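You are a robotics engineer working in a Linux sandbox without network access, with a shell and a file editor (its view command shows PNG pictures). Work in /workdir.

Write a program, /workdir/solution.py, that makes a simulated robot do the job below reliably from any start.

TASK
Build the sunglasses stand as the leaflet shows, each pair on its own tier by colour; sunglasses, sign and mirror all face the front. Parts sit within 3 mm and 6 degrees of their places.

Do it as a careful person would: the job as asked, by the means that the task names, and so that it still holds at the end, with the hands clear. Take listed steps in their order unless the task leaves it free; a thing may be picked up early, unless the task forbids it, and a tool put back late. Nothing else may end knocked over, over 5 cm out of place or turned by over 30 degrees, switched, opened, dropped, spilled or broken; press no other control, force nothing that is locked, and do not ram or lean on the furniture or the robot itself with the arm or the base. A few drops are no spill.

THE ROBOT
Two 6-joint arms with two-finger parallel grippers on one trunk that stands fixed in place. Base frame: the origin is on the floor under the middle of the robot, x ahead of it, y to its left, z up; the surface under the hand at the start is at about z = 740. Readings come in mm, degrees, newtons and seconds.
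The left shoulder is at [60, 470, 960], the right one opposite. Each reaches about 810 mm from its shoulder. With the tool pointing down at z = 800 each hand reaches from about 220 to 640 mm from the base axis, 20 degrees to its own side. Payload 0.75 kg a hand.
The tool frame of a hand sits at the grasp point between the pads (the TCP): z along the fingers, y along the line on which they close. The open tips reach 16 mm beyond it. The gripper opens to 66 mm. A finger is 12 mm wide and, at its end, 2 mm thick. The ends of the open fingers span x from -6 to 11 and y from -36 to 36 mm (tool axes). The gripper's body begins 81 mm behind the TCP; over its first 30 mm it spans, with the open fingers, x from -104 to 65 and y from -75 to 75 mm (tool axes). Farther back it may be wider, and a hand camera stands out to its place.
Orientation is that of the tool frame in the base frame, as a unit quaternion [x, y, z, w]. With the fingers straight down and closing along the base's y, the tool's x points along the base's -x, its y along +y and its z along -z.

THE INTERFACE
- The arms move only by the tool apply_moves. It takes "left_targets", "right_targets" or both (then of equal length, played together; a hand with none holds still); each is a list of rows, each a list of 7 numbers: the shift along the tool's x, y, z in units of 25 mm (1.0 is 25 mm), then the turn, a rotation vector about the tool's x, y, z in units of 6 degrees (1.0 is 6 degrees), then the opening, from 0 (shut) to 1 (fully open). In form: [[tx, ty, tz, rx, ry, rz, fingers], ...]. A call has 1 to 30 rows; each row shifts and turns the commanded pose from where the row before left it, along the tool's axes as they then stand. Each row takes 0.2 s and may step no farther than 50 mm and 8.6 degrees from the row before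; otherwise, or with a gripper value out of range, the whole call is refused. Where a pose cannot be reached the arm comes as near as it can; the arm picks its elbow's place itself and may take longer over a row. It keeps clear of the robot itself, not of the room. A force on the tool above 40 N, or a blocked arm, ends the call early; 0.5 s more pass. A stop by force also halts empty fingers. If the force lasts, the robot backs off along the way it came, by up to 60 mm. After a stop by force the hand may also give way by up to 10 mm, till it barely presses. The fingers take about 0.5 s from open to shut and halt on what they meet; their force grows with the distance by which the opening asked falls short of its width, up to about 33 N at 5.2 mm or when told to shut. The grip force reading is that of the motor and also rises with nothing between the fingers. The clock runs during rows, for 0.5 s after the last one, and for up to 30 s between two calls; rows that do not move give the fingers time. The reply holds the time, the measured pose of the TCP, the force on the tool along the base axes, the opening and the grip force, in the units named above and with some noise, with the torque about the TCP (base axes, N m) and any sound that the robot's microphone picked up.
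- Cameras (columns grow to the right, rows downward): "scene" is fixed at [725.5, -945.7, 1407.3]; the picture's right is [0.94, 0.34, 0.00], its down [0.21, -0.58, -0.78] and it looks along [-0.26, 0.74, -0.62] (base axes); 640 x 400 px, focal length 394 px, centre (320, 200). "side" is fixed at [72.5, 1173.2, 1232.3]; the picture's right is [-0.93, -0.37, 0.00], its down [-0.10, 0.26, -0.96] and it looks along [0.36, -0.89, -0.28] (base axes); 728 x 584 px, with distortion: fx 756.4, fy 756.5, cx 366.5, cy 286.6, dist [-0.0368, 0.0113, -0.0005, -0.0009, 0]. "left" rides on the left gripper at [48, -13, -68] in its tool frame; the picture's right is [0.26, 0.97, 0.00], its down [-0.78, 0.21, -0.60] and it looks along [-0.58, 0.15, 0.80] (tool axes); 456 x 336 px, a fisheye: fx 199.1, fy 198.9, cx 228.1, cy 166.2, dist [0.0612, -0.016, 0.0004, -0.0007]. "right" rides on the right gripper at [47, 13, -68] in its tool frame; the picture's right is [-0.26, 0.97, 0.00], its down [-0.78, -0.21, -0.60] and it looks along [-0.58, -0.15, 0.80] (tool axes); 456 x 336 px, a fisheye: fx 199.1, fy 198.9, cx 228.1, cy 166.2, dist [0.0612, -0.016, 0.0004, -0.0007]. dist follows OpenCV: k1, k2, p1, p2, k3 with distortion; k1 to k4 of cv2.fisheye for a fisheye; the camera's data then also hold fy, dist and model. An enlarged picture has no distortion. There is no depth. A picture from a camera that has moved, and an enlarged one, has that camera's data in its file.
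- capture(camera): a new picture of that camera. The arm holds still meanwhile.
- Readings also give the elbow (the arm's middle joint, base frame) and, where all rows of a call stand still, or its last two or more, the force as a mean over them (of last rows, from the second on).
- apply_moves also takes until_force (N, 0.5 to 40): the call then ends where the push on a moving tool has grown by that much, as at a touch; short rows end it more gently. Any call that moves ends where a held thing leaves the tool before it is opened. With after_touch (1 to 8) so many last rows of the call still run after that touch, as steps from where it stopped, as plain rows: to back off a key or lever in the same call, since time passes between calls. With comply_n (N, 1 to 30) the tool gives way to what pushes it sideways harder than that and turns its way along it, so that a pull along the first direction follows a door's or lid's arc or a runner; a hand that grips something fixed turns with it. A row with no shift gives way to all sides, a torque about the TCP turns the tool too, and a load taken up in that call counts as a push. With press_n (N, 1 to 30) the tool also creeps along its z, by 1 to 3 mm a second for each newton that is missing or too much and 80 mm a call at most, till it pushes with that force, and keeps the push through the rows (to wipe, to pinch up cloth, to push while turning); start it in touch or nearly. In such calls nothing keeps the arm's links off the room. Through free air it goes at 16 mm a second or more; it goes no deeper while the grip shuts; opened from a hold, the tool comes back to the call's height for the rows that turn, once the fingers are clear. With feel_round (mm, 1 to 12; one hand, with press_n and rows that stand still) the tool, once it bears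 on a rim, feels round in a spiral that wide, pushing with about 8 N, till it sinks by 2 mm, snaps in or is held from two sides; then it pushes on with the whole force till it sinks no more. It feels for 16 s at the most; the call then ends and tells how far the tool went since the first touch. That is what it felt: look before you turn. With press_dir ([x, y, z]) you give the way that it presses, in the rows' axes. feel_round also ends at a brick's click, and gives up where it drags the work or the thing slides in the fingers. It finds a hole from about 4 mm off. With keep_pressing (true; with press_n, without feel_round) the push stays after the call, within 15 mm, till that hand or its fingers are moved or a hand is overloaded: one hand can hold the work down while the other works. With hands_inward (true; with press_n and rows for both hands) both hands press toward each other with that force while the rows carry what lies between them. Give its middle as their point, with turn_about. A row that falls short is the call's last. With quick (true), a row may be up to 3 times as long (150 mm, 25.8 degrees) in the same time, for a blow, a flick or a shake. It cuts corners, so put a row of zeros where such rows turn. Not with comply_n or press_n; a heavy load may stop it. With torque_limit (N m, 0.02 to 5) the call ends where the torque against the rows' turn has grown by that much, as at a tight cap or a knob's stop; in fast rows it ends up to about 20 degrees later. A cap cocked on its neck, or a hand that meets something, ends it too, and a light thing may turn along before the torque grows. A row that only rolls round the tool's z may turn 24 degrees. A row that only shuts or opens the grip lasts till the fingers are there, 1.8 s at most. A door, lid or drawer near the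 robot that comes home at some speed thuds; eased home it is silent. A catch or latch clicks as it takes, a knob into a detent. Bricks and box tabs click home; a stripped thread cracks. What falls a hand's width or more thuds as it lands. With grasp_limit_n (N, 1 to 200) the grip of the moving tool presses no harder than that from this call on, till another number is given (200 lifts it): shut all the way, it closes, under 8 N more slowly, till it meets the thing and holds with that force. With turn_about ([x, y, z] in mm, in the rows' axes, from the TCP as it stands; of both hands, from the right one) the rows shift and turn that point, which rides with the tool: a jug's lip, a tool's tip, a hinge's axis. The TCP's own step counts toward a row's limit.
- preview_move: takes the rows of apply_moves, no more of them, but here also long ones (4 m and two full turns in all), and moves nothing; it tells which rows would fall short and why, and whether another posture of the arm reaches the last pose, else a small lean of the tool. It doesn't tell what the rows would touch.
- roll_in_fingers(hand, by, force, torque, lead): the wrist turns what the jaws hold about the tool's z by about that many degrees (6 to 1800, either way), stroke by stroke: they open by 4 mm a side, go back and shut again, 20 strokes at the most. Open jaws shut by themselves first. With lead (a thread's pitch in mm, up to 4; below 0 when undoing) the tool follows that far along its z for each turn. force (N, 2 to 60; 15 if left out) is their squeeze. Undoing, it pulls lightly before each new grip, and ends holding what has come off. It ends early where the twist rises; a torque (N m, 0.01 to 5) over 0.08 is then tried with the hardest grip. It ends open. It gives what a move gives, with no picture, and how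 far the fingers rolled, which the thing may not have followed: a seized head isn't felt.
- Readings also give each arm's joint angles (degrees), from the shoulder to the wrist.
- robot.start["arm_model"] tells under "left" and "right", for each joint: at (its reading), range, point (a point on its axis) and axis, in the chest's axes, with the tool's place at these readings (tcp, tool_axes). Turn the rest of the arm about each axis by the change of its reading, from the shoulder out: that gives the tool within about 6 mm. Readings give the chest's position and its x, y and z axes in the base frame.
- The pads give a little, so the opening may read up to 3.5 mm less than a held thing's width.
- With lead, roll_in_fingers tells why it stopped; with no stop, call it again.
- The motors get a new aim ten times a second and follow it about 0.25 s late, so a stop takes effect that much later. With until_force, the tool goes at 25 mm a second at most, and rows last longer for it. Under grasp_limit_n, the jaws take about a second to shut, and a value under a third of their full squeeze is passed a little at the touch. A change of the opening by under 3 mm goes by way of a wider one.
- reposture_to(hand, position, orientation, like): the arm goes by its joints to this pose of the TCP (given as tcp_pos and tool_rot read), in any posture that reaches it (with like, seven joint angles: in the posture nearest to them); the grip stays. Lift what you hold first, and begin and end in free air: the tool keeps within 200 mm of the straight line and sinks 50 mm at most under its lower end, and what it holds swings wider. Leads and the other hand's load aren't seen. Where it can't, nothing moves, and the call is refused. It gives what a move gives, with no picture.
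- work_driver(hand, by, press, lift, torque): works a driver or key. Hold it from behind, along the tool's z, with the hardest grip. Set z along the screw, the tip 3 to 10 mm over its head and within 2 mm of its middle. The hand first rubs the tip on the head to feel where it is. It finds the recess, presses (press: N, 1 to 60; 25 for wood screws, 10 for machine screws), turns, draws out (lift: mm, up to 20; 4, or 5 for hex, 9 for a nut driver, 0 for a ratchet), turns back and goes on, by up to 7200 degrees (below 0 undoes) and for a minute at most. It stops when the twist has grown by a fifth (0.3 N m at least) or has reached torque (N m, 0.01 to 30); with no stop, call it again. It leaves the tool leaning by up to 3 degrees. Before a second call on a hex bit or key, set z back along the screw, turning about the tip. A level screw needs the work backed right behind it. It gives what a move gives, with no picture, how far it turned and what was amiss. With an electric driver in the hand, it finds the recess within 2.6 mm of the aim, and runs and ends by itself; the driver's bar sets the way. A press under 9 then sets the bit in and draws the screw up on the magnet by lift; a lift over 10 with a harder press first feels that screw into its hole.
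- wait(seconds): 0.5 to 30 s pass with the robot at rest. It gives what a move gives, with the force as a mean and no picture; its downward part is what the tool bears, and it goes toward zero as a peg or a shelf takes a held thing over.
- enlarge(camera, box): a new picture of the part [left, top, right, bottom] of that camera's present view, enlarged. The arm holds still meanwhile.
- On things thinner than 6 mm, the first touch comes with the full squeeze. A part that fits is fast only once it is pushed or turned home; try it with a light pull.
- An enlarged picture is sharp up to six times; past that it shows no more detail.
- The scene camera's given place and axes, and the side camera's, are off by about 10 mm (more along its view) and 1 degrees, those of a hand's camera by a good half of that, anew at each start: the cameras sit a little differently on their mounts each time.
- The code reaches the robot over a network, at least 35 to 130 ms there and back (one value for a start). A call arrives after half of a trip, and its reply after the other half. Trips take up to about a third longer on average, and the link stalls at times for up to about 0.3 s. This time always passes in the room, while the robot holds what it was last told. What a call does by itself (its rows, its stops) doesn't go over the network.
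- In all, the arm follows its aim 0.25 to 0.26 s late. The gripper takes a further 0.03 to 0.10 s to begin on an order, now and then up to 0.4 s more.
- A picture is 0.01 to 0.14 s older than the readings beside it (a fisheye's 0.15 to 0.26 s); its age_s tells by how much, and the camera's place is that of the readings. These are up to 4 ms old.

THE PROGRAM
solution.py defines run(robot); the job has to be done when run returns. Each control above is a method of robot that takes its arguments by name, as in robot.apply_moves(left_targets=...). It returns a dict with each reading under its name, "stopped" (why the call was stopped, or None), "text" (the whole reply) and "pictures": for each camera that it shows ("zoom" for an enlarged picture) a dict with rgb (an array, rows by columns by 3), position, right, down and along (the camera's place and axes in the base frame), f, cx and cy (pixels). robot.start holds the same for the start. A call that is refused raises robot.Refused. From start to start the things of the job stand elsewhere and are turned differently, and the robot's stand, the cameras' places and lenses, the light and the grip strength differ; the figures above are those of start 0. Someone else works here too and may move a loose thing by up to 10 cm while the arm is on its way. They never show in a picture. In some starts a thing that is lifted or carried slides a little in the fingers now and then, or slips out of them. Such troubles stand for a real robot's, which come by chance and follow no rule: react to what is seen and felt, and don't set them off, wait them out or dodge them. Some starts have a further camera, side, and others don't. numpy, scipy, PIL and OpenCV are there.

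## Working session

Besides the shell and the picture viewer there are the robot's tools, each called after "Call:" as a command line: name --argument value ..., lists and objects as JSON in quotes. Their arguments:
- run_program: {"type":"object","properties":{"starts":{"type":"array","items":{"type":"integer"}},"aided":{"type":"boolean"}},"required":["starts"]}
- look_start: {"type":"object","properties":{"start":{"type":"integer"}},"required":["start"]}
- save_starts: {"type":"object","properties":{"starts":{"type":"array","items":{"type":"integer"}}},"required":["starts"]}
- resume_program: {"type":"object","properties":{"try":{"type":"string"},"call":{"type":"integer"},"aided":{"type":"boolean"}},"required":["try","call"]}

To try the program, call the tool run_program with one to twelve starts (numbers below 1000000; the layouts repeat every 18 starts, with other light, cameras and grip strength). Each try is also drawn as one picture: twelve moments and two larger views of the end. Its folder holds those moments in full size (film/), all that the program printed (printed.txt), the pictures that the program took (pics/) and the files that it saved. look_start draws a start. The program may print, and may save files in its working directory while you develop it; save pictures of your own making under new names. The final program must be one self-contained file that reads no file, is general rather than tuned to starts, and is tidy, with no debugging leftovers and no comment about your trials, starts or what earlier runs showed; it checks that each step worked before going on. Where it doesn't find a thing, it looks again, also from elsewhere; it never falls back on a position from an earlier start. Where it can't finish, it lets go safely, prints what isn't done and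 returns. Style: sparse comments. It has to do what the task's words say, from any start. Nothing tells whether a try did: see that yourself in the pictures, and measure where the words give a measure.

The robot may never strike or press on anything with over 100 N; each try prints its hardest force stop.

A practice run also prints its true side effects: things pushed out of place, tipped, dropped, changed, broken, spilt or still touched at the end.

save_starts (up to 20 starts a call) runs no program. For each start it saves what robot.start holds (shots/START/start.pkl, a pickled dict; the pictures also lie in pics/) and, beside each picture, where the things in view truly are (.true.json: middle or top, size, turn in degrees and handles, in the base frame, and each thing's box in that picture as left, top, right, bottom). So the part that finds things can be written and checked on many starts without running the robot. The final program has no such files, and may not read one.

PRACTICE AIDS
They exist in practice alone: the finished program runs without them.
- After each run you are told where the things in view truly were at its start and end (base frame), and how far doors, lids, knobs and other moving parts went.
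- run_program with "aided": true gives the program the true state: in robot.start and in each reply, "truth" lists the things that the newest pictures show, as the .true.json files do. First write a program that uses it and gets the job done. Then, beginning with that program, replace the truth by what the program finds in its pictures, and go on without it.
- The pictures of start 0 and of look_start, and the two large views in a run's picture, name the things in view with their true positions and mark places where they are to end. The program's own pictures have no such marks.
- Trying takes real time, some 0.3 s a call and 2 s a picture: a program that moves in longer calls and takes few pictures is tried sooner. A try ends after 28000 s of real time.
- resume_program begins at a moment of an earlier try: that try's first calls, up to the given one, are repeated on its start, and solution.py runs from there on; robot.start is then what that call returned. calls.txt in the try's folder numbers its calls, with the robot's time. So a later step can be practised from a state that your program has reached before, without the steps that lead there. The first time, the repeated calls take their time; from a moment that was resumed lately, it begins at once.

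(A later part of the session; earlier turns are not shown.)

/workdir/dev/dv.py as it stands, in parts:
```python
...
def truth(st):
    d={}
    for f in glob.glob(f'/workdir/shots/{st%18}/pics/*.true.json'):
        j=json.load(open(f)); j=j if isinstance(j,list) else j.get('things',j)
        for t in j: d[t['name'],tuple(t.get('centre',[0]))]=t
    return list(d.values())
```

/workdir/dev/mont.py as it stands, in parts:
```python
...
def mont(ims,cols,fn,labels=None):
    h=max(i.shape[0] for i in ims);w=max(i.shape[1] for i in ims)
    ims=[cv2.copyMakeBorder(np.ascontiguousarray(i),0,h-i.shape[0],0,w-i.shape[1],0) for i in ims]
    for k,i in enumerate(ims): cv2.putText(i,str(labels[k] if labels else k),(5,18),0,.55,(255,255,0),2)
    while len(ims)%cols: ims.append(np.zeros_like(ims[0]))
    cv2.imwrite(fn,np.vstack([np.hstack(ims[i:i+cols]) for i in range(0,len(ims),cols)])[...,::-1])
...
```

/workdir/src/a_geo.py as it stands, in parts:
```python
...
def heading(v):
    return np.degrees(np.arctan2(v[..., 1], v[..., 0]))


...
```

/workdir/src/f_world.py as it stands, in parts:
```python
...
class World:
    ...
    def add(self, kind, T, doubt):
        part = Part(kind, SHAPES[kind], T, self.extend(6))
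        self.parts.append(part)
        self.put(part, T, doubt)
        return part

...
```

```bash
cd /workdir/src; cat f_world.py g_plan.py h_job.py dbg.py
```

```text
from c_parts import *  #D
from e_arm import *  #D

# ---------------------------------------------------------------- what is known of the arms and the parts

CALIBRATION_DOUBT = np.r_[[2.5, 2, 2, 3, 2, 3], [0, 0.15, 0.3, 0.5, 0.8, 0], [3, 3, 3, 0.3, 0.3, 0.3], LOCAL_DOUBT,
                          [4, 4, 9, 0.6, 0.6, 0.6]]
MODEL_DOUBT = np.array([0.15, 0.15, 0.2, 0.2, 0.2, 0.15])


def on_table(shift, turn):
    return np.array([shift, shift, 0.2, 0.1, 0.1, turn])


class Part:
    """A thing and its pose: in the base frame, or in the tool's frame while a hand holds it."""

    def __init__(self, kind, shape, T, span):
        self.kind, self.shape, self.T, self.span = kind, shape, T, span
        self.hand, self.built, self.score = None, False, 0.0

    def where(self):
        return self.hand.tool() @ self.T if self.hand else self.T


class World:
    """One Kalman filter over both arms' calibration and the poses of all parts."""

    def __init__(self, arms):
        self.arms, self.parts, self.cov = arms, [], np.zeros((0, 0))
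        for arm in arms:
            arm.span, arm.seen_from = self.extend(CALIBRATION), arm.q
            self.cov[arm.span, arm.span] = np.diag(CALIBRATION_DOUBT ** 2)

    def extend(self, n):
        self.cov = np.pad(self.cov, (0, n))
        return slice(len(self.cov) - n, len(self.cov))

    def add(self, kind, T, doubt):
        part = Part(kind, SHAPES[kind], T, self.extend(6))
        self.parts.append(part)
        self.put(part, T, doubt)
        return part

    def put(self, part, T, doubt, hand=None, link=None):
        """Sets a part's pose anew; link tells how it moves with the filter's other numbers."""
        part.T, part.hand = T, hand
        link = np.zeros((6, len(self.cov))) if link is None else link
        shared = link @ self.cov
        own = shared @ link.T
        self.cov[part.span], self.cov[:, part.span] = shared, shared.T
        self.cov[part.span, part.span] = own
        self.blur(part, doubt)

    def blur(self, part, doubt):
        """Adds doubt, given along the axes of the base or, for a held part, at the fingertips."""
        frame = inv(part.T) @ pose((3, 0, 12) if part.hand else part.T[:3, 3])
        root = adjoint(frame) * doubt
        self.cov[part.span, part.span] += root @ root.T

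    def age(self, arm):
        """The part of an arm's error that the calibration lacks changes as the arm moves."""
        way = norm((arm.q - arm.seen_from) * [1, 1, 1, 0.7, 0.7, 0.4])
        kept = np.exp(-(way / 50) ** 2 - way / 400 - 0.001)
        rows = np.arange(arm.span.start, arm.span.stop)
        local = rows[LOCAL]
        self.cov[local] *= kept
        self.cov[:, local] *= kept
        self.cov[local, local] += (1 - kept ** 2) * LOCAL_DOUBT ** 2
        self.cov[rows, rows] += (1 - kept ** 2) * (0.01 * CALIBRATION_DOUBT) ** 2
        arm.cal[LOCAL] *= kept
        arm.seen_from = arm.q

    def predict(self, arm, part):
        """A part's pose in an arm's camera, and how that depends on the filter's numbers."""
        link = np.zeros((6, len(self.cov)))
        if part.span:
            link[:, part.span] = np.eye(6)
        if part.hand is arm:
            T = inv(arm.eye()) @ part.T
            link[:, arm.span][:, MOUNT] = -adjoint(inv(T))
        else:
            T = inv(arm.camera()) @ part.T
            link[:, arm.span] = -adjoint(inv(part.T)) @ arm.sensitivity()
        return T, link

    def absorb(self, arm, part, fit):
        total = np.zeros(len(self.cov))
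        for _ in range(2):
            T, link = self.predict(arm, part)
            sight = unit(inv(T)[:3, 3] - part.shape.centre)
            floor = np.diag(MODEL_DOUBT ** 2)
            floor[:3, :3] += np.outer(sight, sight) * (0.003 * norm(T[:3, 3])) ** 2
            shared = self.cov @ link.T
            gain = shared @ np.linalg.inv(np.eye(6) + fit.info @ (link @ shared + floor))
            step = gain @ (fit.info @ (twist(inv(T) @ fit.T) + link @ total) + fit.pull) - total
            total += step
            for other in self.arms:
                other.cal += step[other.span]
            for other in self.parts:
                other.T = other.T @ nudge(step[other.span])
        self.cov -= gain @ fit.info @ shared.T
        self.cov = (self.cov + self.cov.T) / 2
        part.score = fit.score

    def screens(self, arm, part):
        """The solids that may hide a part from an arm's camera, in that camera's frame."""
        view = inv(arm.camera())
        solids = [moved(fingers(arm.width, -60).screen, inv(arm.eye()))]
        target = app(view @ part.where(), part.shape.centre)
        for other in self.parts:
            T = view @ other.where()
            centre = app(T, other.shape.centre)
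            along = np.clip(centre @ target / (target @ target), 0, 1)
            if other is not part and norm(centre - along * target) < other.shape.radius + along * part.shape.radius:
                solids.append(moved(other.shape.screen, T))
        return np.concatenate(solids)

    def fit(self, arm, pic, part, extra=0.0):
        T, link = self.predict(arm, part)
        cov = 2 * link @ self.cov @ link.T + np.diag((2 * MODEL_DOUBT) ** 2) + extra
        return Fit(pic, part.shape, T, cov, self.screens(arm, part))

    def locate_camera(self, arm, pic):
        """Finds how the camera sits on the hand, from a picture of the fingers."""
        tips = Part("fingers", fingers(arm.width), np.eye(4), None)
        tips.hand = arm
        T, link = self.predict(arm, tips)
        fit = Fit(pic, tips.shape, T, link @ self.cov @ link.T + np.diag(MODEL_DOUBT ** 2), tips.shape.core[:0])
        if fit.score > 0.25:
            self.absorb(arm, tips, fit)
        return fit

    def silhouettes(self, arm, pic, parts):
        mask, view = np.zeros(pic.rgb.shape[:2], np.uint8), inv(arm.camera())
        hulls = [app(inv(arm.eye()), points) for points in np.split(fingers(arm.width, -45).edges[:, :3], 2)]
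        for part in parts:
            hulls += list(app(view @ part.where(), part.shape.corners).reshape(-1, 8, 3))
        for points in hulls:
            if points[:, 2].min() > 1:
                cv2.fillConvexPoly(mask, cv2.convexHull(pic.project(points).clip(-9000, 9000).astype(np.int32)), 1)
        return cv2.dilate(mask, np.ones((5, 5), np.uint8)) > 0

    def proposals(self, arm, pic, shape, rest, known, allowed):
        """Poses on the table at which the shape's spots fall on unexplained patches of their own tint."""
        spots = shape.spots[(shape.spots[:, 6] < WHITE) & (shape.spots[:, 3:6] @ rest[2, :3] > -0.9)]
        spots = spots[RNG.permutation(len(spots))[:90]]
        points, normals, tints = app(rest, spots[:, :3]), spots[:, 3:6] @ rest[:3, :3].T, spots[:, 6].astype(int)
        key, camera = tints.min(), arm.camera()
        masks = {t: cv2.morphologyEx(np.uint8(pic.tints[t] > 0.5), cv2.MORPH_OPEN, np.ones((2, 2))) for t in set(tints)}
        pixels = np.argwhere(masks[key] & ~known)[:, ::-1]
        if len(pixels) < 60:
            return []
        costs = np.full((ANY, *(pic.size[::-1] + 2)), 0.45, np.float32)
        for tint, mask in masks.items():
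            gap = cv2.distanceTransform(1 - mask, cv2.DIST_L2, 3) * (camera[2, 3] - TABLE) / pic.f[0]
            costs[tint, 1:-1, 1:-1] = np.where(known, 0.45, np.minimum(gap / 4, 1))

        def cost(cloud):
            T = inv(camera) @ pose(np.c_[cloud[:, :2], np.full(len(cloud), TABLE)], spin(2, cloud[:, 2]))
            uv = np.clip(np.rint(pic.project(app(T, points))) + 1, 0, pic.size + 1).astype(int)
            weight = np.where(inv(T)[:, :3, 3] @ normals.T > (points * normals).sum(1), 1, 0.3)
            return (weight * costs[tints, uv[..., 1], uv[..., 0]]).sum(1) / weight.sum(1)

        yaw, anchor = RNG.uniform(0, 360, 2000), RNG.choice(points[tints == key], 2000)
        rays = pic.rays(RNG.choice(pixels, 2000)) @ camera[:3, :3].T
        hits = camera[:3, 3] + rays * (TABLE + anchor[:, 2:] - camera[2, 3]) / np.minimum(rays[:, 2:], -0.05)
        cloud = np.c_[(hits - (spin(2, yaw) @ anchor[..., None])[..., 0])[:, :2], yaw]
        for keep, jitter in ((24, 8), (18, 5), (12, 3), (8, 1.5), (6, 0)):
            cloud = cloud[allowed(cloud[:, :2])]
            if not len(cloud):
                return []
            value, leaders = cost(cloud), []
            while len(leaders) < keep and value.min() < (0.7 if jitter else 0.3):
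                leaders.append(cloud[value.argmin()])
                offset = cloud - leaders[-1]
                turn = (offset[:, 2] + shape.period / 2) % shape.period - shape.period / 2
                value[(norm(offset[:, :2], axis=1) < 0.25 * shape.radius) & (abs(turn) < 25)] = 1
            cloud = np.repeat(np.reshape(leaders, (-1, 3)), 40 if jitter else 1, 0)
            cloud = cloud + jitter * RNG.normal(size=cloud.shape) * (np.arange(len(cloud)) % 40 > 0)[:, None]
        return [flat(x, y, TABLE, yaw) @ rest for x, y, yaw in cloud]

    def guess(self, arm, pic, kind, T):
        """Fits a shape near a pose that was proposed from this same picture."""
        part = Part(kind, SHAPES[kind], T, None)
        seen, link = self.predict(arm, part)
        root = adjoint(inv(T) @ pose(T[:3, 3])) * on_table(60, 30)
        sight, up = unit(inv(seen)[:3, 3] - part.shape.centre), T[2, :3]
        info = np.linalg.inv(2 * link @ self.cov @ link.T + root @ root.T + np.diag(MODEL_DOUBT ** 2))
        across = (np.eye(3) - np.outer(sight, sight)) @ adjoint(pose(-part.shape.centre))[:3]
        info += across.T @ across / (2 + part.shape.radius / 40) ** 2
        info[3:, 3:] += np.outer(up, up) / 5 ** 2
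        return Fit(pic, part.shape, seen, np.linalg.inv(info), self.screens(arm, part))

    def search(self, arm, pic, wanted, allowed):
        """Adds the parts that this picture shows, of the wanted (kind, resting pose) pairs."""
        known, found = self.silhouettes(arm, pic, self.parts), []
        fits = [(self.guess(arm, pic, kind, T), kind, rest) for kind, rest in wanted
                for T in self.proposals(arm, pic, SHAPES[kind], rest, known, allowed)]
        self.tried = [(f, k, arm.camera() @ f.T) for f, k, _ in fits if f.n]  #D
        for fit, kind, rest in sorted(fits, key=lambda f: -(f[0].score + f[0].weakest / 2) * f[0].fill):
            if fit.score < 0.33 or fit.weakest < 0.22 or fit.fill < 0.6 or fit.n < 40 or not self.missing(kind):
                continue
            uv = pic.project(app(fit.T, SHAPES[kind].spots[:, :3]))
            shows = pic.inside(uv, 0)
            if shows.mean() < 0.8 or known[tuple(uv[shows].astype(int).T[::-1])].mean() > 0.45:
                continue
            level = arm.camera() @ fit.T @ inv(rest)
            part = self.add(kind, flat(*level[:2, 3], TABLE, heading(level[:3, 0])) @ rest, on_table(60, 30))
            self.absorb(arm, part, fit)
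            found.append(part)
            known = self.silhouettes(arm, pic, self.parts)
        return found

    def missing(self, kind):
        return COUNT[kind] - sum(part.kind == kind for part in self.parts)
from f_world import *  #D

# ---------------------------------------------------------------- room to move

PINCH = np.array([3.3, 0, 12])
FINGER = np.array([[x, y, z, r] for z, y, r, xs in (
    (14.5, 1.2, 1.5, (0, 3.3, 6.7)), (9, 2.9, 2.8, (-1.5, 3, 7.5)), (1, 4.9, 4, (-3, 2.5, 7.5)),
    (-10, 7.8, 6, (-5.5, 1.5, 8)), (-24, 11, 9.5, (-8, 8)), (-42, 13, 13, (-11, 10)), (-62, 13, 15, (-13, 12)))
    for x in xs])
BODY = np.array([[x, y, -98, 18] for x in (-14, 14) for y in (-60, -30, 0, 30, 60)] + [
    [-80, -16, -130, 30], [-80, 16, -130, 30], [-48, 0, -135, 22], [38, 0, -100, 12], [0, 0, -140, 35], [0, 0, -190, 40]])


def spheres(arm, opening, load=None):
    """The hand, and the corners and edges of what it carries, as spheres in the tool's frame."""
    finger = FINGER + [0, opening / 2, 0, 0]
    balls = [finger, finger * [1, -1, 1, 1], BODY, [[*app(arm.mount, [0, 0, -9]), 17]]]
    if load:
        shape, T = load
        points = np.r_[shape.corners[:24], shape.edges[::max(1, len(shape.edges) // 70), :3]]
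        balls.append(np.c_[app(T, points), np.zeros(len(points))])
    return np.vstack(balls)


class Obstacles:
    def __init__(self, things):
        """From (shape, pose) pairs."""
        self.frames = inv(np.concatenate([T @ shape.frames for shape, T in things] + [pose([[0, 0, TABLE - 500]])]))
        self.halves = np.concatenate([shape.halves for shape, T in things] + [[[2000, 2000, 500]]])

    def distance(self, points, radii=0.0, table=True):
        """The least gap to any box, for each row of points."""
        middle = points.reshape(-1, 3).mean(0)
        reach = norm(points - middle, axis=-1).max() + np.max(radii) + 50
        near = norm(np.maximum(abs(app(self.frames, middle[None])[:, 0]) - self.halves, 0), axis=1) < reach
        near[-1] = table
        if not near.any():
            return np.full(points.shape[:-2], 50.0)
        frames = self.frames[near].astype(np.float32)
        local = frames[:, :3, :3] @ points.reshape(-1, 3).T.astype(np.float32) + frames[:, :3, 3:]
        out = abs(local) - self.halves[near, :, None].astype(np.float32)
        gap = (np.sqrt((np.maximum(out, 0) ** 2).sum(1)) + np.minimum(out.max(1), 0)).min(0)
        return np.minimum((gap.reshape(points.shape[:-1]) - radii).min(-1), 50.0)

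    def clearance(self, arm, q, balls, table=True):
        """The gap between the obstacles and the hand or forearm, for each posture."""
        _, places, _ = arm.chain(q + arm.error(q))
        forearm = np.linspace(places[..., 3, :], places[..., 2, :], 5, axis=-2)
        points = np.concatenate([app(arm.tool(q), balls[:, :3]), forearm], -2)
        return self.distance(points, np.r_[balls[:, 3], [38] * 5], table)


def reachable(arm, T):
    """The postures for these tool poses, and how much ease each has left (below 0: out of reach)."""
    q = arm.joints(T)
    apart = norm(T[..., :2, 3] - arm.shoulder[:2], axis=-1)
    return q, np.minimum(arm.ease(q), (apart - 190) / 3)


def route(arm, goal, obstacles, balls):
    """Joint waypoints to the goal that keep well clear of things, lifting or drawing back the hand as needed."""
    nodes = [arm.q, goal]
    for T in arm.tool(np.array(nodes)):
        inward = unit((arm.shoulder - T[:3, 3]) * [1, 1, 0])
        shifts = [up * Z + back * inward for up, back in ((45, 0), (110, 0), (100, 60), (190, 110), (20, 130))]
        q, ease = reachable(arm, pose(shifts) @ T)
        nodes += list(q[ease > -4])
    nodes += [arm.home, np.r_[goal[0], arm.home[1:]], np.r_[arm.q[0], arm.home[1:]]]
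    known = {}

    def length(i, j):
        return norm((nodes[i] - nodes[j]) * [1, 1, 1, 0.5, 0.5, 0.25]) + 6

    def risk(i, j):
        if (i, j) not in known:
            q = np.linspace(nodes[i], nodes[j], 3 + int(length(i, j) / 2.2))
            gap, tips = obstacles.clearance(arm, q, balls), arm.fk(q)[:, :3, 3]
            needed = np.minimum(22, np.min([g - 1 + 0.2 * norm(tips - p, axis=1) for g, p in ends], axis=0))
            known[i, j] = 12 * np.maximum(needed - gap, 0).max() + 1000 * (gap < np.minimum(needed - 2, 3)).any()
        return known[i, j]

    ends = list(zip(obstacles.clearance(arm, np.array(nodes[:2]), balls), arm.fk(np.array(nodes[:2]))[:, :3, 3]))
    paths = [(0, *via, 1) for n in range(3) for via in itertools.permutations(range(2, len(nodes)), n)]
    best, chosen = 1000, None
    for cost, path in sorted((sum(length(*leg) for leg in itertools.pairwise(path)), path) for path in paths):
        for leg in itertools.pairwise(path):
            cost += risk(*leg) if cost < best else 0
        if cost < best:
            best, chosen = cost, path
    return chosen and [nodes[i] for i in chosen[1:]]


def pointing(yaw, tilt):
    """The tool's axes when it points down, leaning by tilt towards the heading yaw, with the camera trailing."""
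    return spin(2, yaw) @ spin(1, -tilt) @ np.diag([-1.0, 1, -1])


def viewpoints(arm, target, distance, obstacles, balls, slope=0):
    """Postures from which the camera sees the target past the fingers, the steepest and easiest first."""
    turn, tilt, scale = lattice((0, -25, 25, -50, 50), (-10, 5, 20, 35, 50, 65), (1, 0.85, 1.2)).T
    R = pointing(heading(target - arm.shoulder) + turn, tilt)
    sight = unit([-0.24, 0.1 * arm.side, 1])
    T = pose(target - (R @ (arm.mount[:3, 3] + np.outer(distance * scale, sight))[..., None])[..., 0], R)
    q, ease = reachable(arm, T)
    cost = abs(tilt + 14 - slope) + 0.3 * abs(turn) + 100 * abs(scale - 1) + 3 * np.maximum(8 - ease, 0)
    for i in np.argsort(cost):
        if ease[i] > 0 and obstacles.clearance(arm, q[i:i + 1], balls)[0] > 25:
            yield cost[i], q[i]
from g_plan import *  #D
import dbg  #D

# ---------------------------------------------------------------- looking and moving

class Cell(World):
    """The two arms at the table: they look, find things and move without touching them."""

    def __init__(self, robot):
        super().__init__([Arm(robot, "right"), Arm(robot, "left")])
        for arm in self.arms:
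            arm.home = arm.ik(pose((310, arm.side * 540, 1040), pointing(arm.side * 15, 0)))

    def obstacles(self, *but):
        return Obstacles([(part.shape, part.T) for part in self.parts if not part.hand and part not in but])

    def hand(self, arm):
        return spheres(arm, max(arm.opening, arm.width), arm.held and (arm.held.shape, arm.held.T))

    def travel(self, arm, goal):
        for other in self.arms:
            if other is not arm and abs(other.q - other.home).max() > 5 and goal is not arm.home:
                self.travel(other, other.home)
        path = route(arm, goal, self.obstacles(), self.hand(arm))
        if not path:
            raise Trouble("no free way for the %s arm" % arm.name)
        if arm.move(path):
            raise Trouble("the %s arm met something on its way" % arm.name)

    def look(self, arm, points, *first):
        """Takes a picture of these points and refines the poses of the known parts in it."""
        pic = arm.zoom(points)
        self.age(arm)
        middle, fits = np.mean(points, 0), {}
        nearest = sorted(self.parts, key=lambda p: norm(app(p.where(), p.shape.centre) - middle))
        for part in [*first, *(p for p in nearest if p not in first and p.hand in (None, arm))]:
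            cam = app(self.predict(arm, part)[0], part.shape.edges[::9, :3])
            if (pic.inside(pic.project(cam)) & (cam[:, 2] > 15)).mean() > (0 if part in first else 0.25):
                fit = fits[part] = self.fit(arm, pic, part)
                fit.good = fit.score > 0.3 and fit.weakest > 0.15 and fit.fill > 0.5 and fit.n > 25 and fit.strain < 4.5
                if fit.good:
                    self.absorb(arm, part, fit)
            if len(fits) >= 7:
                break
        dbg.looked(self, arm, pic, fits)  #D
        return pic, fits

    def view(self, target, distance, slope=0, skip=0):
        """Takes the better placed arm to where it sees the target; tells which, or None."""
        obstacles = self.obstacles()
        options = [(cost + 15 * (arm.side * target[1] < 0), i, q) for i, arm in enumerate(self.arms) for cost, q in
                   itertools.islice(viewpoints(arm, target, distance, obstacles, self.hand(arm), slope), skip, skip + 1)]
        if not options:
            return None
        _, i, q = min(options, key=lambda option: option[0])
        self.travel(self.arms[i], q)
        return self.arms[i]

    def scan(self, target, distance=330, slope=0, skip=0, span=190):
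        arm = self.view(target, distance, slope, skip)
        if arm:
            pic, _ = self.look(arm, target + span * lattice((-1, 1), (-1, 1), (0,)) @ arm.camera()[:3, :3].T)
            self.discover(arm, pic)

    def discover(self, arm, pic):
        wanted = [(kind, pose((0, 0, HOLDER_TOP if kind in ("sign", "mirror") else 0)))
                  for kind in SHAPES if self.missing(kind) and kind != "holder"]
        found = self.search(arm, pic, wanted, lambda xy: (abs(xy - [540, -60]) < [340, 720]).all(1))
        dbg.found(self, arm, pic, found)  #D

    def survey(self):
        for arm in self.arms:
            for opening in (24, OPEN):
                arm.jaws(opening)
                self.locate_camera(arm, arm.enlarge([120, 60, 336, 276]))
        for x, y in [(360, 330), (380, 110), (560, 110), (560, 350), (560, -110), (360, -130), (350, -350), (370, -550),
                     (530, -520), (520, -320), (690, -520), (690, -310), (690, -110)]:
            self.scan(np.array([x, y, TABLE + 15]))
        self.scan(np.array([720, 230, TABLE + 130]), 480, 65, span=300)


def run(robot):
    cell = Cell(robot)
    cell.survey()
    dbg.save(cell)  #D
import pickle, time, os, numpy as np, cv2
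ON = os.path.basename(os.path.dirname(os.getcwd())) == 'runs'
N = [0]; MOVES = []; LOOKS = []; T0 = time.time()
def log(*a):
    if ON:
        with open('log.txt', 'a') as f: print('%4d' % (time.time() - T0), *a, file=f)
    else: print(*a)
np.set_printoptions(precision=1, suppress=True, linewidth=170)
def overlay(W, arm, pic, parts, name):
    import d_vision as D
    im = pic.rgb.copy()
    for p, col in parts:
        tr = D.Trace(pic, p.shape, W.predict(arm, p)[0], W.screens(arm, p), 3, 400)
        for u, v in tr.uv: cv2.circle(im, (int(round(u * 8)), int(round(v * 8))), 4, col, -1, cv2.LINE_AA, 3)
    os.makedirs('o', exist_ok=True); cv2.imwrite('o/%s.jpg' % name, im[..., ::-1], [cv2.IMWRITE_JPEG_QUALITY, 90])
def short(k): return k.replace(' sunglasses', '').replace('temple bar', 'tbar').replace('grooved bar', 'gbar')
def looked(W, arm, pic, fits):
    if not ON: return
    N[0] += 1
    log('L%d' % N[0], arm.name[0], ' '.join('%s%s[%.2f %.2f %.2f n%d s%.1f]' % ('' if f.good else '!', short(p.kind), f.score, f.weakest, f.fill, f.n, f.strain) for p, f in fits.items()))
    overlay(W, arm, pic, [(p, (0, 255, 0) if f.good else (255, 0, 0)) for p, f in fits.items()], '%03d' % N[0])
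    LOOKS.append(dict(n=N[0], arm=arm.name, f=pic.f, c=pic.c, white=pic.white, C=arm.camera(), eye=arm.eye(), width=arm.width, q=arm.q, parts=[(p.kind, p.where(), bool(p.hand), p.built, (fits[p].score, fits[p].n) if p in fits else (0, 0)) for p in W.parts]))
def found(W, arm, pic, parts):
    if not ON: return
    log('  found', ' '.join('%s%s %.2f' % (short(p.kind), p.T[:2, 3].round(), p.score) for p in parts))
    log('  tried', ' '.join('%s%s[%.2f %.2f %.2f]' % (short(k), T[:2, 3].round(), f.score, f.weakest, f.fill) for f, k, T in W.tried if f.score > .25))
    if parts: overlay(W, arm, pic, [(p, (0, 255, 255) if p in parts else (0, 255, 0)) for p in W.parts if p.hand in (None, arm)], '%03d' % N[0])
def moved(arm, start, sent, path):
    MOVES.append(dict(arm=arm.name, start=start, sent=sent, path=np.array(path), cmd=arm.command, q=arm.q, force=arm.force, tau=arm.weight(arm.q), look=N[0]))
def save(W, name='state'):
    if not ON: return
    pickle.dump(dict(parts=[(p.kind, p.T, p.built) for p in W.parts], cal=[a.cal for a in W.arms], moves=MOVES, looks=LOOKS), open(name + '.pkl', 'wb'))
```

```bash
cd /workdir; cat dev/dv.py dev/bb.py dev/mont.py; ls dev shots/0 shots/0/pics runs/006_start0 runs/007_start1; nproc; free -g
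```

```text
import sys,pickle,time,json,glob; sys.path[:0]=['/workdir/src','/workdir/dev']
from f_world import *
from mont import *
np.set_printoptions(precision=2,suppress=True,linewidth=170)
def draw(im,pic,shape,T,screens=None,col=(255,0,0),k=1):
    tr=Trace(pic,shape,T,np.zeros((0,6,4)) if screens is None else screens,3,3000)
    for (u,v),c in zip(tr.uv,tr.contour): cv2.circle(im,(int(round(((u+.5)*k-.5)*8)),int(round(((v+.5)*k-.5)*8))),5,col if c else (0,255,255),-1,cv2.LINE_AA,3)
def overlay(W,arm,pic,k=1):
    im=cv2.resize(pic.rgb,None,fx=k,fy=k,interpolation=cv2.INTER_CUBIC)
    for p in W.parts:
        if p.hand in(None,arm): draw(im,pic,p.shape,W.predict(arm,p)[0],W.screens(arm,p),k=k)
    return im
def truth(st):
    d={}
    for f in glob.glob(f'/workdir/shots/{st%18}/pics/*.true.json'):
        j=json.load(open(f)); j=j if isinstance(j,list) else j.get('things',j)
        for t in j: d[t['name'],tuple(t.get('centre',[0]))]=t
    return list(d.values())
from dv import *; import b_shape as B
def build(mk,p,ref=None):
    if ref is None:
        B.COUNTS.clear(); s=mk(type('g',(),p)).done(True); s.counts=list(B.COUNTS); return s
    B.FIX[:]=ref.counts; s=mk(type('g',(),p)).done(False); B.FIX.clear()
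    E=s.edges[ref.keep]; foot=ref.edges[:,14]==0.3
    E[foot,:3]+=(E[foot,6:9]+E[foot,9:12])*E[foot,12:13]; E[foot,9:12]=Z;E[foot,12]=0; s.edges=E
    return s
def adjust(mk,p,names,views,sigmas=(4,3,3,2,2,1.5,1.5,1,1,1),prior=1.5,sd=(1,1,1,.3,.3,.3),shared=None):
    # views: [pic,T,screens]; optional shared: 6 sigmas of a pose error common to all views
    p=dict(p); p0=dict(p); k=len(names); T0=[v[1].copy() for v in views]; sh=np.zeros(6)
    for sg in sigmas:
        s=build(mk,p); alt=[build(mk,{**p,n:p[n]+.02},s) for n in names]
        N=k+6*len(views)+6; H=np.zeros((N,N)); g=np.zeros(N); sc=[]
        for i,v in enumerate(views):
            pic,T,scr=v; tr=Trace(pic,s,T,scr,int(3*sg+3),900); eye=inv(T)[:3,3]; sl=slice(k+6*i,k+6*i+6)
            if tr.n>5:
                J=np.zeros((tr.n,N))
                for j,a in enumerate(alt): J[:,j]=((pic.project(app(T,outline(a,eye)[0][tr.rows]))-tr.uv)*tr.normal).sum(1)/.02
                J[abs(J)>90]=0; J[:,sl]=tr.slope
                r,w=tr.match(np.zeros(tr.n),sg); w=w*.3/sg**2; H+=(J.T*w)@J; g+=(J.T*w)@r; sc.append(tr.score(np.zeros(tr.n)))
            A=np.zeros((6,N)); A[:,sl]=np.eye(6); A[:,-6:]=-np.eye(6); Wt=np.diag(1/np.array(sd)**2.)
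            H+=A.T@Wt@A; g+=A.T@Wt@twist(inv(T)@T0[i]@nudge(sh))
        Ws=np.diag(1/np.array(shared if shared is not None else [1e-3]*6)**2.); H[-6:,-6:]+=Ws; g[-6:]-=Ws@sh
        pr=np.array([.05 if n.endswith('_') else 1 for n in names])*prior
        H[:k,:k]+=np.diag(1/pr**2); g[:k]+=np.array([p0[n]-p[n] for n in names])/pr**2
        d=np.linalg.solve(H,g)*1.2; sh+=d[-6:]
        for j,n in enumerate(names): p[n]+=d[j]
        for i,v in enumerate(views): v[1]=v[1]@nudge(d[k+6*i:k+6*i+6])
    s=np.sqrt(np.diag(np.linalg.inv(H)))
    print(' '.join(f'{n}={p[n]:.2f}({s[j]:.2f})' for j,n in enumerate(names)),'score',np.percentile(sc,[10,50,90]).round(2),len(sc),'shared',sh)
    return p
def show(s,views,fn,cols=4,k=1,crop=0):
    ims=[]
    for v in views:
        kk=k
        if crop:
            uv=v[0].project(app(v[1],s.corners)); lo=np.clip(uv.min(0)-8,0,440).astype(int); hi=np.clip(uv.max(0)+8,16,456).astype(int); kk=max(1,int(crop/(hi-lo).max()))
        im=cv2.resize(v[0].rgb,None,fx=kk,fy=kk,interpolation=cv2.INTER_CUBIC); draw(im,v[0],s,v[1],v[2],k=kk)
        ims.append(im[lo[1]*kk:hi[1]*kk,lo[0]*kk:hi[0]*kk] if crop else im)
    if fn: mont(ims,cols,fn)
    return ims
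V=pickle.load(open('/workdir/dev/views.pkl','rb'))
def views_of(kind,most=24):
    out=[]
    for st in V:
        for v in V[st]:
            for i,(k,T,(sc,n)) in enumerate(v['parts']):
                Tc=inv(v['C'])@T
                if k==kind and sc>.3 and n>120: out.append((v['shot']['f']/norm(Tc[:3,3])*min(n,300)**.5,v,Tc,i))
    out.sort(key=lambda o:-o[0])
    return [[Picture(v['shot'],v['white']),Tc,np.concatenate([v['fing']]+[moved(SHAPES[k].screen,inv(v['C'])@T) for j,(k,T,_) in enumerate(v['parts']) if j!=i])] for _,v,Tc,i in out[:most]]
import cv2,numpy as np
def mont(ims,cols,fn,labels=None):
    h=max(i.shape[0] for i in ims);w=max(i.shape[1] for i in ims)
    ims=[cv2.copyMakeBorder(np.ascontiguousarray(i),0,h-i.shape[0],0,w-i.shape[1],0) for i in ims]
    for k,i in enumerate(ims): cv2.putText(i,str(labels[k] if labels else k),(5,18),0,.55,(255,255,0),2)
    while len(ims)%cols: ims.append(np.zeros_like(ims[0]))
    cv2.imwrite(fn,np.vstack([np.hstack(ims[i:i+cols]) for i in range(0,len(ims),cols)])[...,::-1])
import glob,json
def loadpics(run,kind='*'):
    out=[]
    for f in sorted(glob.glob(f'/workdir/runs/{run}/pics/*_{kind}.png')):
        c=json.load(open(f[:-3]+'json')); c['rgb']=cv2.imread(f)[...,::-1].copy(); c['file']=f; out.append(c)
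    return out
dev:
P.pkl
__pycache__
ba.py
bb.py
dv.py
geo.py
mont.py
par.py
t1.pkl
t1.py
t2.py
t3.pkl
t3.py
t4.py
t5.py
t6.py
u1.py
u2.py
u3.py
u4.py
u5.py
u6.py
u6b.py
u7.py
u8.py
vis.py

runs/006_start0:
calls.txt
film.png
printed.txt
solution.py

runs/007_start1:
calls.txt
film.png
log.pkl
printed.txt
solution.py

shots/0:
pics
start.pkl

shots/0/pics:
000_left.json
000_left.png
000_left.true.json
000_right.json
000_right.png
000_right.true.json
000_scene.json
000_scene.png
000_scene.true.json
000_side.json
000_side.png
000_side.true.json
2
               total        used        free      shared  buff/cache   available
Mem:               3           0           3           0           0           3
Swap:              0           0           0
```

Call:
run_program --starts '[0,1]'

```text
start 0: the program ran to its end; ended at 54 s after 39 calls; force stops 0; side effects: none; picture: runs/008_start0/film.png
truly, at the start (base frame, mm): stand plinth middle [432.0, -114.0, 777.0], turned 70.0 degrees; tier beam middle [685.0, -315.0, 752.0], turned -149.0 degrees; grooved bar middle [727.0, -490.0, 747.0], turned -98.0 degrees; temple bar middle [511.0, -484.0, 748.0], turned -90.0 degrees; show sunglasses middle [337.0, 263.0, 762.0], turned -73.0 degrees; stand post middle [311.0, -253.0, 786.0], turned 85.0 degrees; tier beam middle [334.0, -310.0, 752.0], turned -89.0 degrees; grooved bar middle [480.0, -278.0, 747.0], turned 46.0 degrees; temple bar middle [555.0, -509.0, 748.0], turned 90.0 degrees; show sunglasses middle [348.0, 71.0, 761.0], turned -99.0 degrees; stand post middle [287.0, -41.0, 786.0], turned -117.0 degrees; tier beam middle [299.0, -452.0, 752.0], turned 156.0 degrees; grooved bar middle [678.0, -131.0, 747.0], turned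 77.0 degrees; temple bar middle [623.0, -507.0, 748.0], turned -94.0 degrees; show sunglasses middle [490.0, 115.0, 763.0], turned -97.0 degrees; stand post middle [586.0, -17.0, 786.0], turned 136.0 degrees
truly, at the end (base frame, mm): stand plinth middle [432.0, -114.0, 777.0], turned 70.0 degrees; tier beam middle [685.0, -315.0, 752.0], turned -149.0 degrees; grooved bar middle [727.0, -490.0, 747.0], turned -98.0 degrees; temple bar middle [511.0, -484.0, 748.0], turned -90.0 degrees; show sunglasses middle [337.0, 263.0, 762.0], turned -73.0 degrees; stand post middle [311.0, -253.0, 786.0], turned 85.0 degrees; tier beam middle [334.0, -310.0, 752.0], turned -89.0 degrees; grooved bar middle [480.0, -278.0, 747.0], turned 46.0 degrees; temple bar middle [555.0, -509.0, 748.0], turned 90.0 degrees; show sunglasses middle [348.0, 71.0, 761.0], turned -99.0 degrees; stand post middle [287.0, -41.0, 786.0], turned -117.0 degrees; tier beam middle [299.0, -452.0, 752.0], turned 156.0 degrees; grooved bar middle [678.0, -131.0, 747.0], turned 77.0 degrees; temple bar middle [623.0, -507.0, 748.0], turned -94.0 degrees; show sunglasses middle [490.0, 115.0, 763.0], turned -97.0 degrees; stand post middle [586.0, -17.0, 786.0], turned 136.0 degrees

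start 1: the program ran to its end; ended at 52 s after 39 calls; force stops 0; side effects: none; picture: runs/008_start1/film.png
truly, at the start (base frame, mm): stand plinth middle [457.0, -35.0, 777.0], turned -68.0 degrees; tier beam middle [362.0, -155.0, 752.0], turned -90.0 degrees; grooved bar middle [639.0, -50.0, 747.0], turned 102.0 degrees; temple bar middle [485.0, -416.0, 748.0], turned -87.0 degrees; show sunglasses middle [395.0, 404.0, 762.0], turned -99.0 degrees; stand post middle [347.0, 148.0, 786.0], turned 27.0 degrees; tier beam middle [346.0, -204.0, 752.0], turned -92.0 degrees; grooved bar middle [611.0, -197.0, 747.0], turned -65.0 degrees; temple bar middle [543.0, -392.0, 748.0], turned -83.0 degrees; show sunglasses middle [293.0, 115.0, 761.0], turned -82.0 degrees; stand post middle [292.0, -48.0, 786.0], turned 99.0 degrees; tier beam middle [352.0, -417.0, 752.0], turned 19.0 degrees; grooved bar middle [728.0, -383.0, 747.0], turned -138.0 degrees; temple bar middle [603.0, -357.0, 748.0], turned -85.0 degrees; show sunglasses middle [519.0, 185.0, 763.0], turned -113.0 degrees; stand post middle [414.0, -270.0, 786.0], turned 14.0 degrees
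truly, at the end (base frame, mm): stand plinth middle [457.0, -35.0, 777.0], turned -68.0 degrees; tier beam middle [362.0, -155.0, 752.0], turned -90.0 degrees; grooved bar middle [639.0, -50.0, 747.0], turned 102.0 degrees; temple bar middle [485.0, -416.0, 748.0], turned -87.0 degrees; show sunglasses middle [395.0, 404.0, 762.0], turned -99.0 degrees; stand post middle [347.0, 148.0, 786.0], turned 27.0 degrees; tier beam middle [346.0, -204.0, 752.0], turned -92.0 degrees; grooved bar middle [611.0, -197.0, 747.0], turned -65.0 degrees; temple bar middle [543.0, -392.0, 748.0], turned -83.0 degrees; show sunglasses middle [293.0, 115.0, 761.0], turned -82.0 degrees; stand post middle [292.0, -48.0, 786.0], turned 99.0 degrees; tier beam middle [352.0, -417.0, 752.0], turned 19.0 degrees; grooved bar middle [728.0, -383.0, 747.0], turned -138.0 degrees; temple bar middle [603.0, -357.0, 748.0], turned -85.0 degrees; show sunglasses middle [519.0, 185.0, 763.0], turned -113.0 degrees; stand post middle [414.0, -270.0, 786.0], turned 14.0 degrees
```

```bash
cd /workdir/runs; cat 008_start0/log.txt | cut -c1-330; cat 008_start0/printed.txt | head; ls 008_start0/o
```

```text
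  10 L1 l 
  10   found yellow[339. 262.] 0.79
  10   tried yellow[337. 265.][0.79 0.54 0.62]
  12 L2 l yellow[0.61 0.51 0.81 n342 s1.3]
  13   found post[288. -42.] 0.68 plinth[ 432. -114.] 0.60 teal[349.  70.] 0.61 pink[490. 115.] 0.66
  13   tried plinth[ 435. -116.][0.60 0.56 0.94] post[289. -46.][0.65 0.54 0.92] post[289. -45.][0.68 0.55 0.93] post[289. -47.][0.28 0.17 0.89] post[294. -63.][0.39 0.31 0.93] teal[350.  68.][0.61 0.53 0.73] pink[491. 114.][0.66 0.58 0.67]
  15 L3 l pink[0.61 0.48 0.68 n500 s0.7]
  16   found 
  16   tried gbar[627. -59.][0.27 0.29 0.98] gbar[658. -92.][0.29 0.29 0.95] post[603. -20.][0.26 0.23 0.88] post[588. -20.][0.33 0.20 0.95] leaflet[821. 139.][0.39 0.44 0.92]
  18 L4 l !pink[0.53 0.27 0.46 n164 s1.3]
  18   found 
  18   tried 
  21 L5 r plinth[0.61 0.58 0.99 n340 s1.8] !pink[0.66 0.48 0.38 n144 s1.3]
  23   found post[588. -20.] 0.65 gbar[ 681. -135.] 0.59
  23   tried beam[ 694. -319.][0.49 0.41 0.97] beam[ 691. -310.][0.32 0.21 0.82] beam[ 707. -333.][0.29 0.22 0.99] beam[ 701. -335.][0.28 0.21 0.97] tbar[ 694. -323.][0.31 0.32 0.90] tbar[ 699. -325.][0.31 0.32 0.93] gbar[ 684. -134.][0.59 0.52 0.89] gbar[616.   7.][0.30 0.28 0.92] gbar[625.  15.][0.26 0.20 0.92] gbar[ 689. -115
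  25 L6 r plinth[0.65 0.61 0.99 n500 s1.3] post[0.60 0.51 0.97 n234 s0.9] teal[0.67 0.51 0.62 n350 s2.3] !pink[0.61 0.58 0.49 n172 s0.8] !gbar[0.00 0.00 0.00 n0 s0.0]
  26   found post[ 318. -256.] 0.64
  26   tried beam[ 342. -313.][0.54 0.34 0.90] beam[ 390. -312.][0.25 0.17 0.83] beam[ 409. -311.][0.26 0.16 0.75] beam[ 377. -312.][0.31 0.33 0.80] beam[ 319. -314.][0.31 0.21 0.85] tbar[ 337. -312.][0.36 0.36 0.87] tbar[ 413. -310.][0.25 0.26 0.74] gbar[ 502. -267.][0.50 0.18 0.81] gbar[ 490. -281.][0.67 0.64 0.87] gbar[ 476. 
  29 L7 r post[0.64 0.51 0.98 n181 s0.5] plinth[0.64 0.60 0.98 n282 s0.7]
  30   found beam[ 307. -457.] 0.65 beam[ 342. -313.] 0.64 gbar[ 489. -280.] 0.60
  30   tried beam[ 342. -313.][0.64 0.48 0.97] beam[ 307. -457.][0.65 0.44 0.99] beam[ 302. -469.][0.51 0.21 0.90] beam[ 288. -501.][0.43 0.24 0.99] beam[ 307. -314.][0.35 0.19 0.75] beam[ 358. -313.][0.44 0.19 0.81] tbar[ 302. -473.][0.34 0.23 0.98] tbar[ 340. -312.][0.27 0.21 0.77] tbar[ 288. -507.][0.32 0.26 0.95] gbar[ 489. 
  32 L8 r beam[0.47 0.45 0.97 n446 s1.1]
  33   found cap[ 416. -552.] 0.74 tbar[ 563. -515.] 0.63
  33   tried tbar[ 629. -550.][0.39 0.05 0.77] tbar[ 632. -494.][0.49 0.15 0.89] tbar[ 563. -515.][0.63 0.61 0.88] cap[ 416. -552.][0.74 0.51 0.99] cap[ 416. -552.][0.74 0.51 0.99] cap[ 529. -543.][0.28 0.06 0.87] cap[ 529. -525.][0.31 0.06 0.88] cap[ 529. -506.][0.30 0.05 0.86]
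  36 L9 r tbar[0.71 0.52 0.98 n362 s1.5] cap[0.69 0.58 0.95 n223 s1.1]
  37   found tbar[ 517. -489.] 0.80 gbar[ 734. -494.] 0.62 tbar[ 630. -512.] 0.53
  37   tried beam[ 519. -495.][0.43 0.25 0.95] beam[ 519. -477.][0.37 0.16 0.94] beam[ 519. -509.][0.32 0.09 0.84] tbar[ 517. -489.][0.80 0.51 0.99] tbar[ 630. -512.][0.53 0.50 0.92] tbar[ 632. -489.][0.27 0.06 0.69] tbar[ 630. -531.][0.28 0.11 0.71] tbar[ 517. -508.][0.56 0.16 0.72] gbar[ 735. -494.][0.62 0.61 0.90] gbar[ 733. 
  40 L10 r gbar[0.64 0.50 0.96 n210 s1.4] tbar[0.74 0.54 0.93 n201 s1.1] tbar[0.59 0.51 0.92 n242 s1.0] tbar[0.50 0.49 0.87 n256 s0.7] plinth[0.72 0.53 0.95 n250 s1.3] gbar[0.59 0.59 0.88 n419 s0.8] !gbar[0.00 0.00 0.00 n0 s0.0]
  41   found beam[ 692. -319.] 0.44
  41   tried beam[ 692. -319.][0.44 0.42 0.94] beam[ 685. -308.][0.26 0.15 0.90]
  43 L11 r gbar[0.64 0.62 0.89 n401 s0.6] tbar[0.65 0.62 0.92 n370 s1.3] tbar[0.62 0.53 0.98 n257 s1.4] beam[0.51 0.38 0.88 n120 s0.9]
  43   found 
  43   tried 
  45 L12 r beam[0.54 0.48 0.96 n448 s1.1] gbar[0.63 0.61 0.88 n349 s0.8] gbar[0.62 0.51 0.91 n331 s0.6] tbar[0.60 0.53 0.87 n109 s0.3]
  45   found 
  45   tried 
  47 L13 r gbar[0.64 0.61 0.91 n412 s1.2] post[0.61 0.57 0.98 n233 s0.6]
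  47   found 
  47   tried 
  50 L14 l !pink[0.55 0.44 0.36 n223 s0.9] post[0.59 0.48 0.99 n152 s0.5] gbar[0.60 0.56 0.74 n158 s0.8]
  51   found 
  51   tried sign[531. 281.][0.71 0.53 0.94]
001.jpg
002.jpg
003.jpg
004.jpg
005.jpg
006.jpg
007.jpg
008.jpg
009.jpg
010.jpg
011.jpg
012.jpg
013.jpg
014.jpg
```

```bash
cd /workdir; cat > dev/chk.py <<'E'
from dv import *
NAME={'stand plinth':'plinth','tier beam':'beam','stand post':'post','show sunglasses':'sunglasses'}
def check(run,name='state',verbose=False):
    S=pickle.load(open(f'{run}/{name}.pkl','rb')); st=int(run.split('start')[-1]); tr=truth(st); used=set(); errs=[]; out=[]
    for k,T,b in S['parts']:
        c=app(T,SHAPES[k].centre); kk=k.split()[-1] if 'sungl' in k else k
        cand=[(norm(np.array(t['centre'][:2])-c[:2]),i) for i,t in enumerate(tr) if NAME.get(t['name'],t['name'])==kk]
        if not cand: out.append('%s%s y%.0f'%(k,c[:2].round(),heading(T[:3,0]))); continue
        d,i=min(cand); dy=(heading(T[:3,0])-tr[i]['yaw']+90)%180-90
        if d>15 or abs(dy)>5: out.append('BAD %s%s d%.0f dy%.0f'%(k,c[:2].round(),d,dy))
        else: used.add(i); errs.append([*(c[:2]-tr[i]['centre'][:2]),dy])
    miss=[(t['name'],np.round(t['centre'][:2])) for i,t in enumerate(tr) if i not in used]
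    errs=np.array(errs); print(run.split('/')[-1],len(S['parts']),'mean',errs.mean(0),'sd',errs.std(0),'MISS',miss,out)
if __name__=='__main__':
    for r in sorted(glob.glob('/workdir/runs/%s_start*'%sys.argv[1])): check(r)
E
cd dev; python chk.py 008
```

```text
008_start0 17 mean [ 5.1  -3.28  0.2 ] sd [1.05 1.18 0.27] MISS [('show sunglasses', array([337., 263.])), ('show sunglasses', array([348.,  71.])), ('show sunglasses', array([490., 115.]))] ['BAD yellow sunglasses[403. 283.] d69 dy0', 'BAD teal sunglasses[418.  60.] d70 dy0', 'BAD pink sunglasses[559. 106.] d70 dy-0', 'cap[ 414. -551.] y-41']
008_start1 18 mean [ 0.42 -0.65  0.16] sd [0.87 1.14 0.36] MISS [('show sunglasses', array([395., 404.])), ('show sunglasses', array([293., 115.])), ('show sunglasses', array([519., 185.]))] ['BAD yellow sunglasses[460. 396.] d65 dy0', 'BAD pink sunglasses[580. 159.] d67 dy-1', 'BAD teal sunglasses[357. 125.] d65 dy-0', 'cap[ 493. -186.] y-59', 'sign[577. 344.] y-91']
```

```bash
cd /workdir; cat > dev/mo.py <<'E'
import sys,glob,cv2; sys.path.insert(0,'/workdir/dev')
from mont import mont
# mo.py run cols scale n1 n2 ...
run,cols,sc=sys.argv[1],int(sys.argv[2]),float(sys.argv[3]); ims=[];lab=[]
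for a in sys.argv[4:]:
    r=run
    if ':' in a: s,a=a.split(':'); r=run.split('_')[0]+'_start'+s
    for n in (range(int(a.split('-')[0]),int(a.split('-')[1])+1) if '-' in a else [int(a)]):
        im=cv2.imread('/workdir/runs/%s/o/%03d.jpg'%(r,n))
        if im is not None: ims.append(cv2.resize(im[...,::-1],None,fx=sc,fy=sc,interpolation=cv2.INTER_AREA if sc<1 else cv2.INTER_CUBIC)); lab.append(n)
mont(ims,cols,'/workdir/v/m.jpg',lab)
E
python dev/mo.py 008_start0 4 0.8 1 2 3 4 14 1:3 1:4 1:14; sed -i 's/c=app(T,SHAPES\[k\].centre);/c=app(T,SHAPES[k].centre*("sungl" not in k));/' dev/chk.py; tail -3 runs/008_start1/log.txt
```

```text
  47 L14 l pink[0.52 0.37 0.68 n291 s1.3] gbar[0.66 0.62 0.88 n413 s0.7]
  48   found sign[577. 344.] 0.47
  48   tried sign[577. 344.][0.47 0.43 0.92]
```

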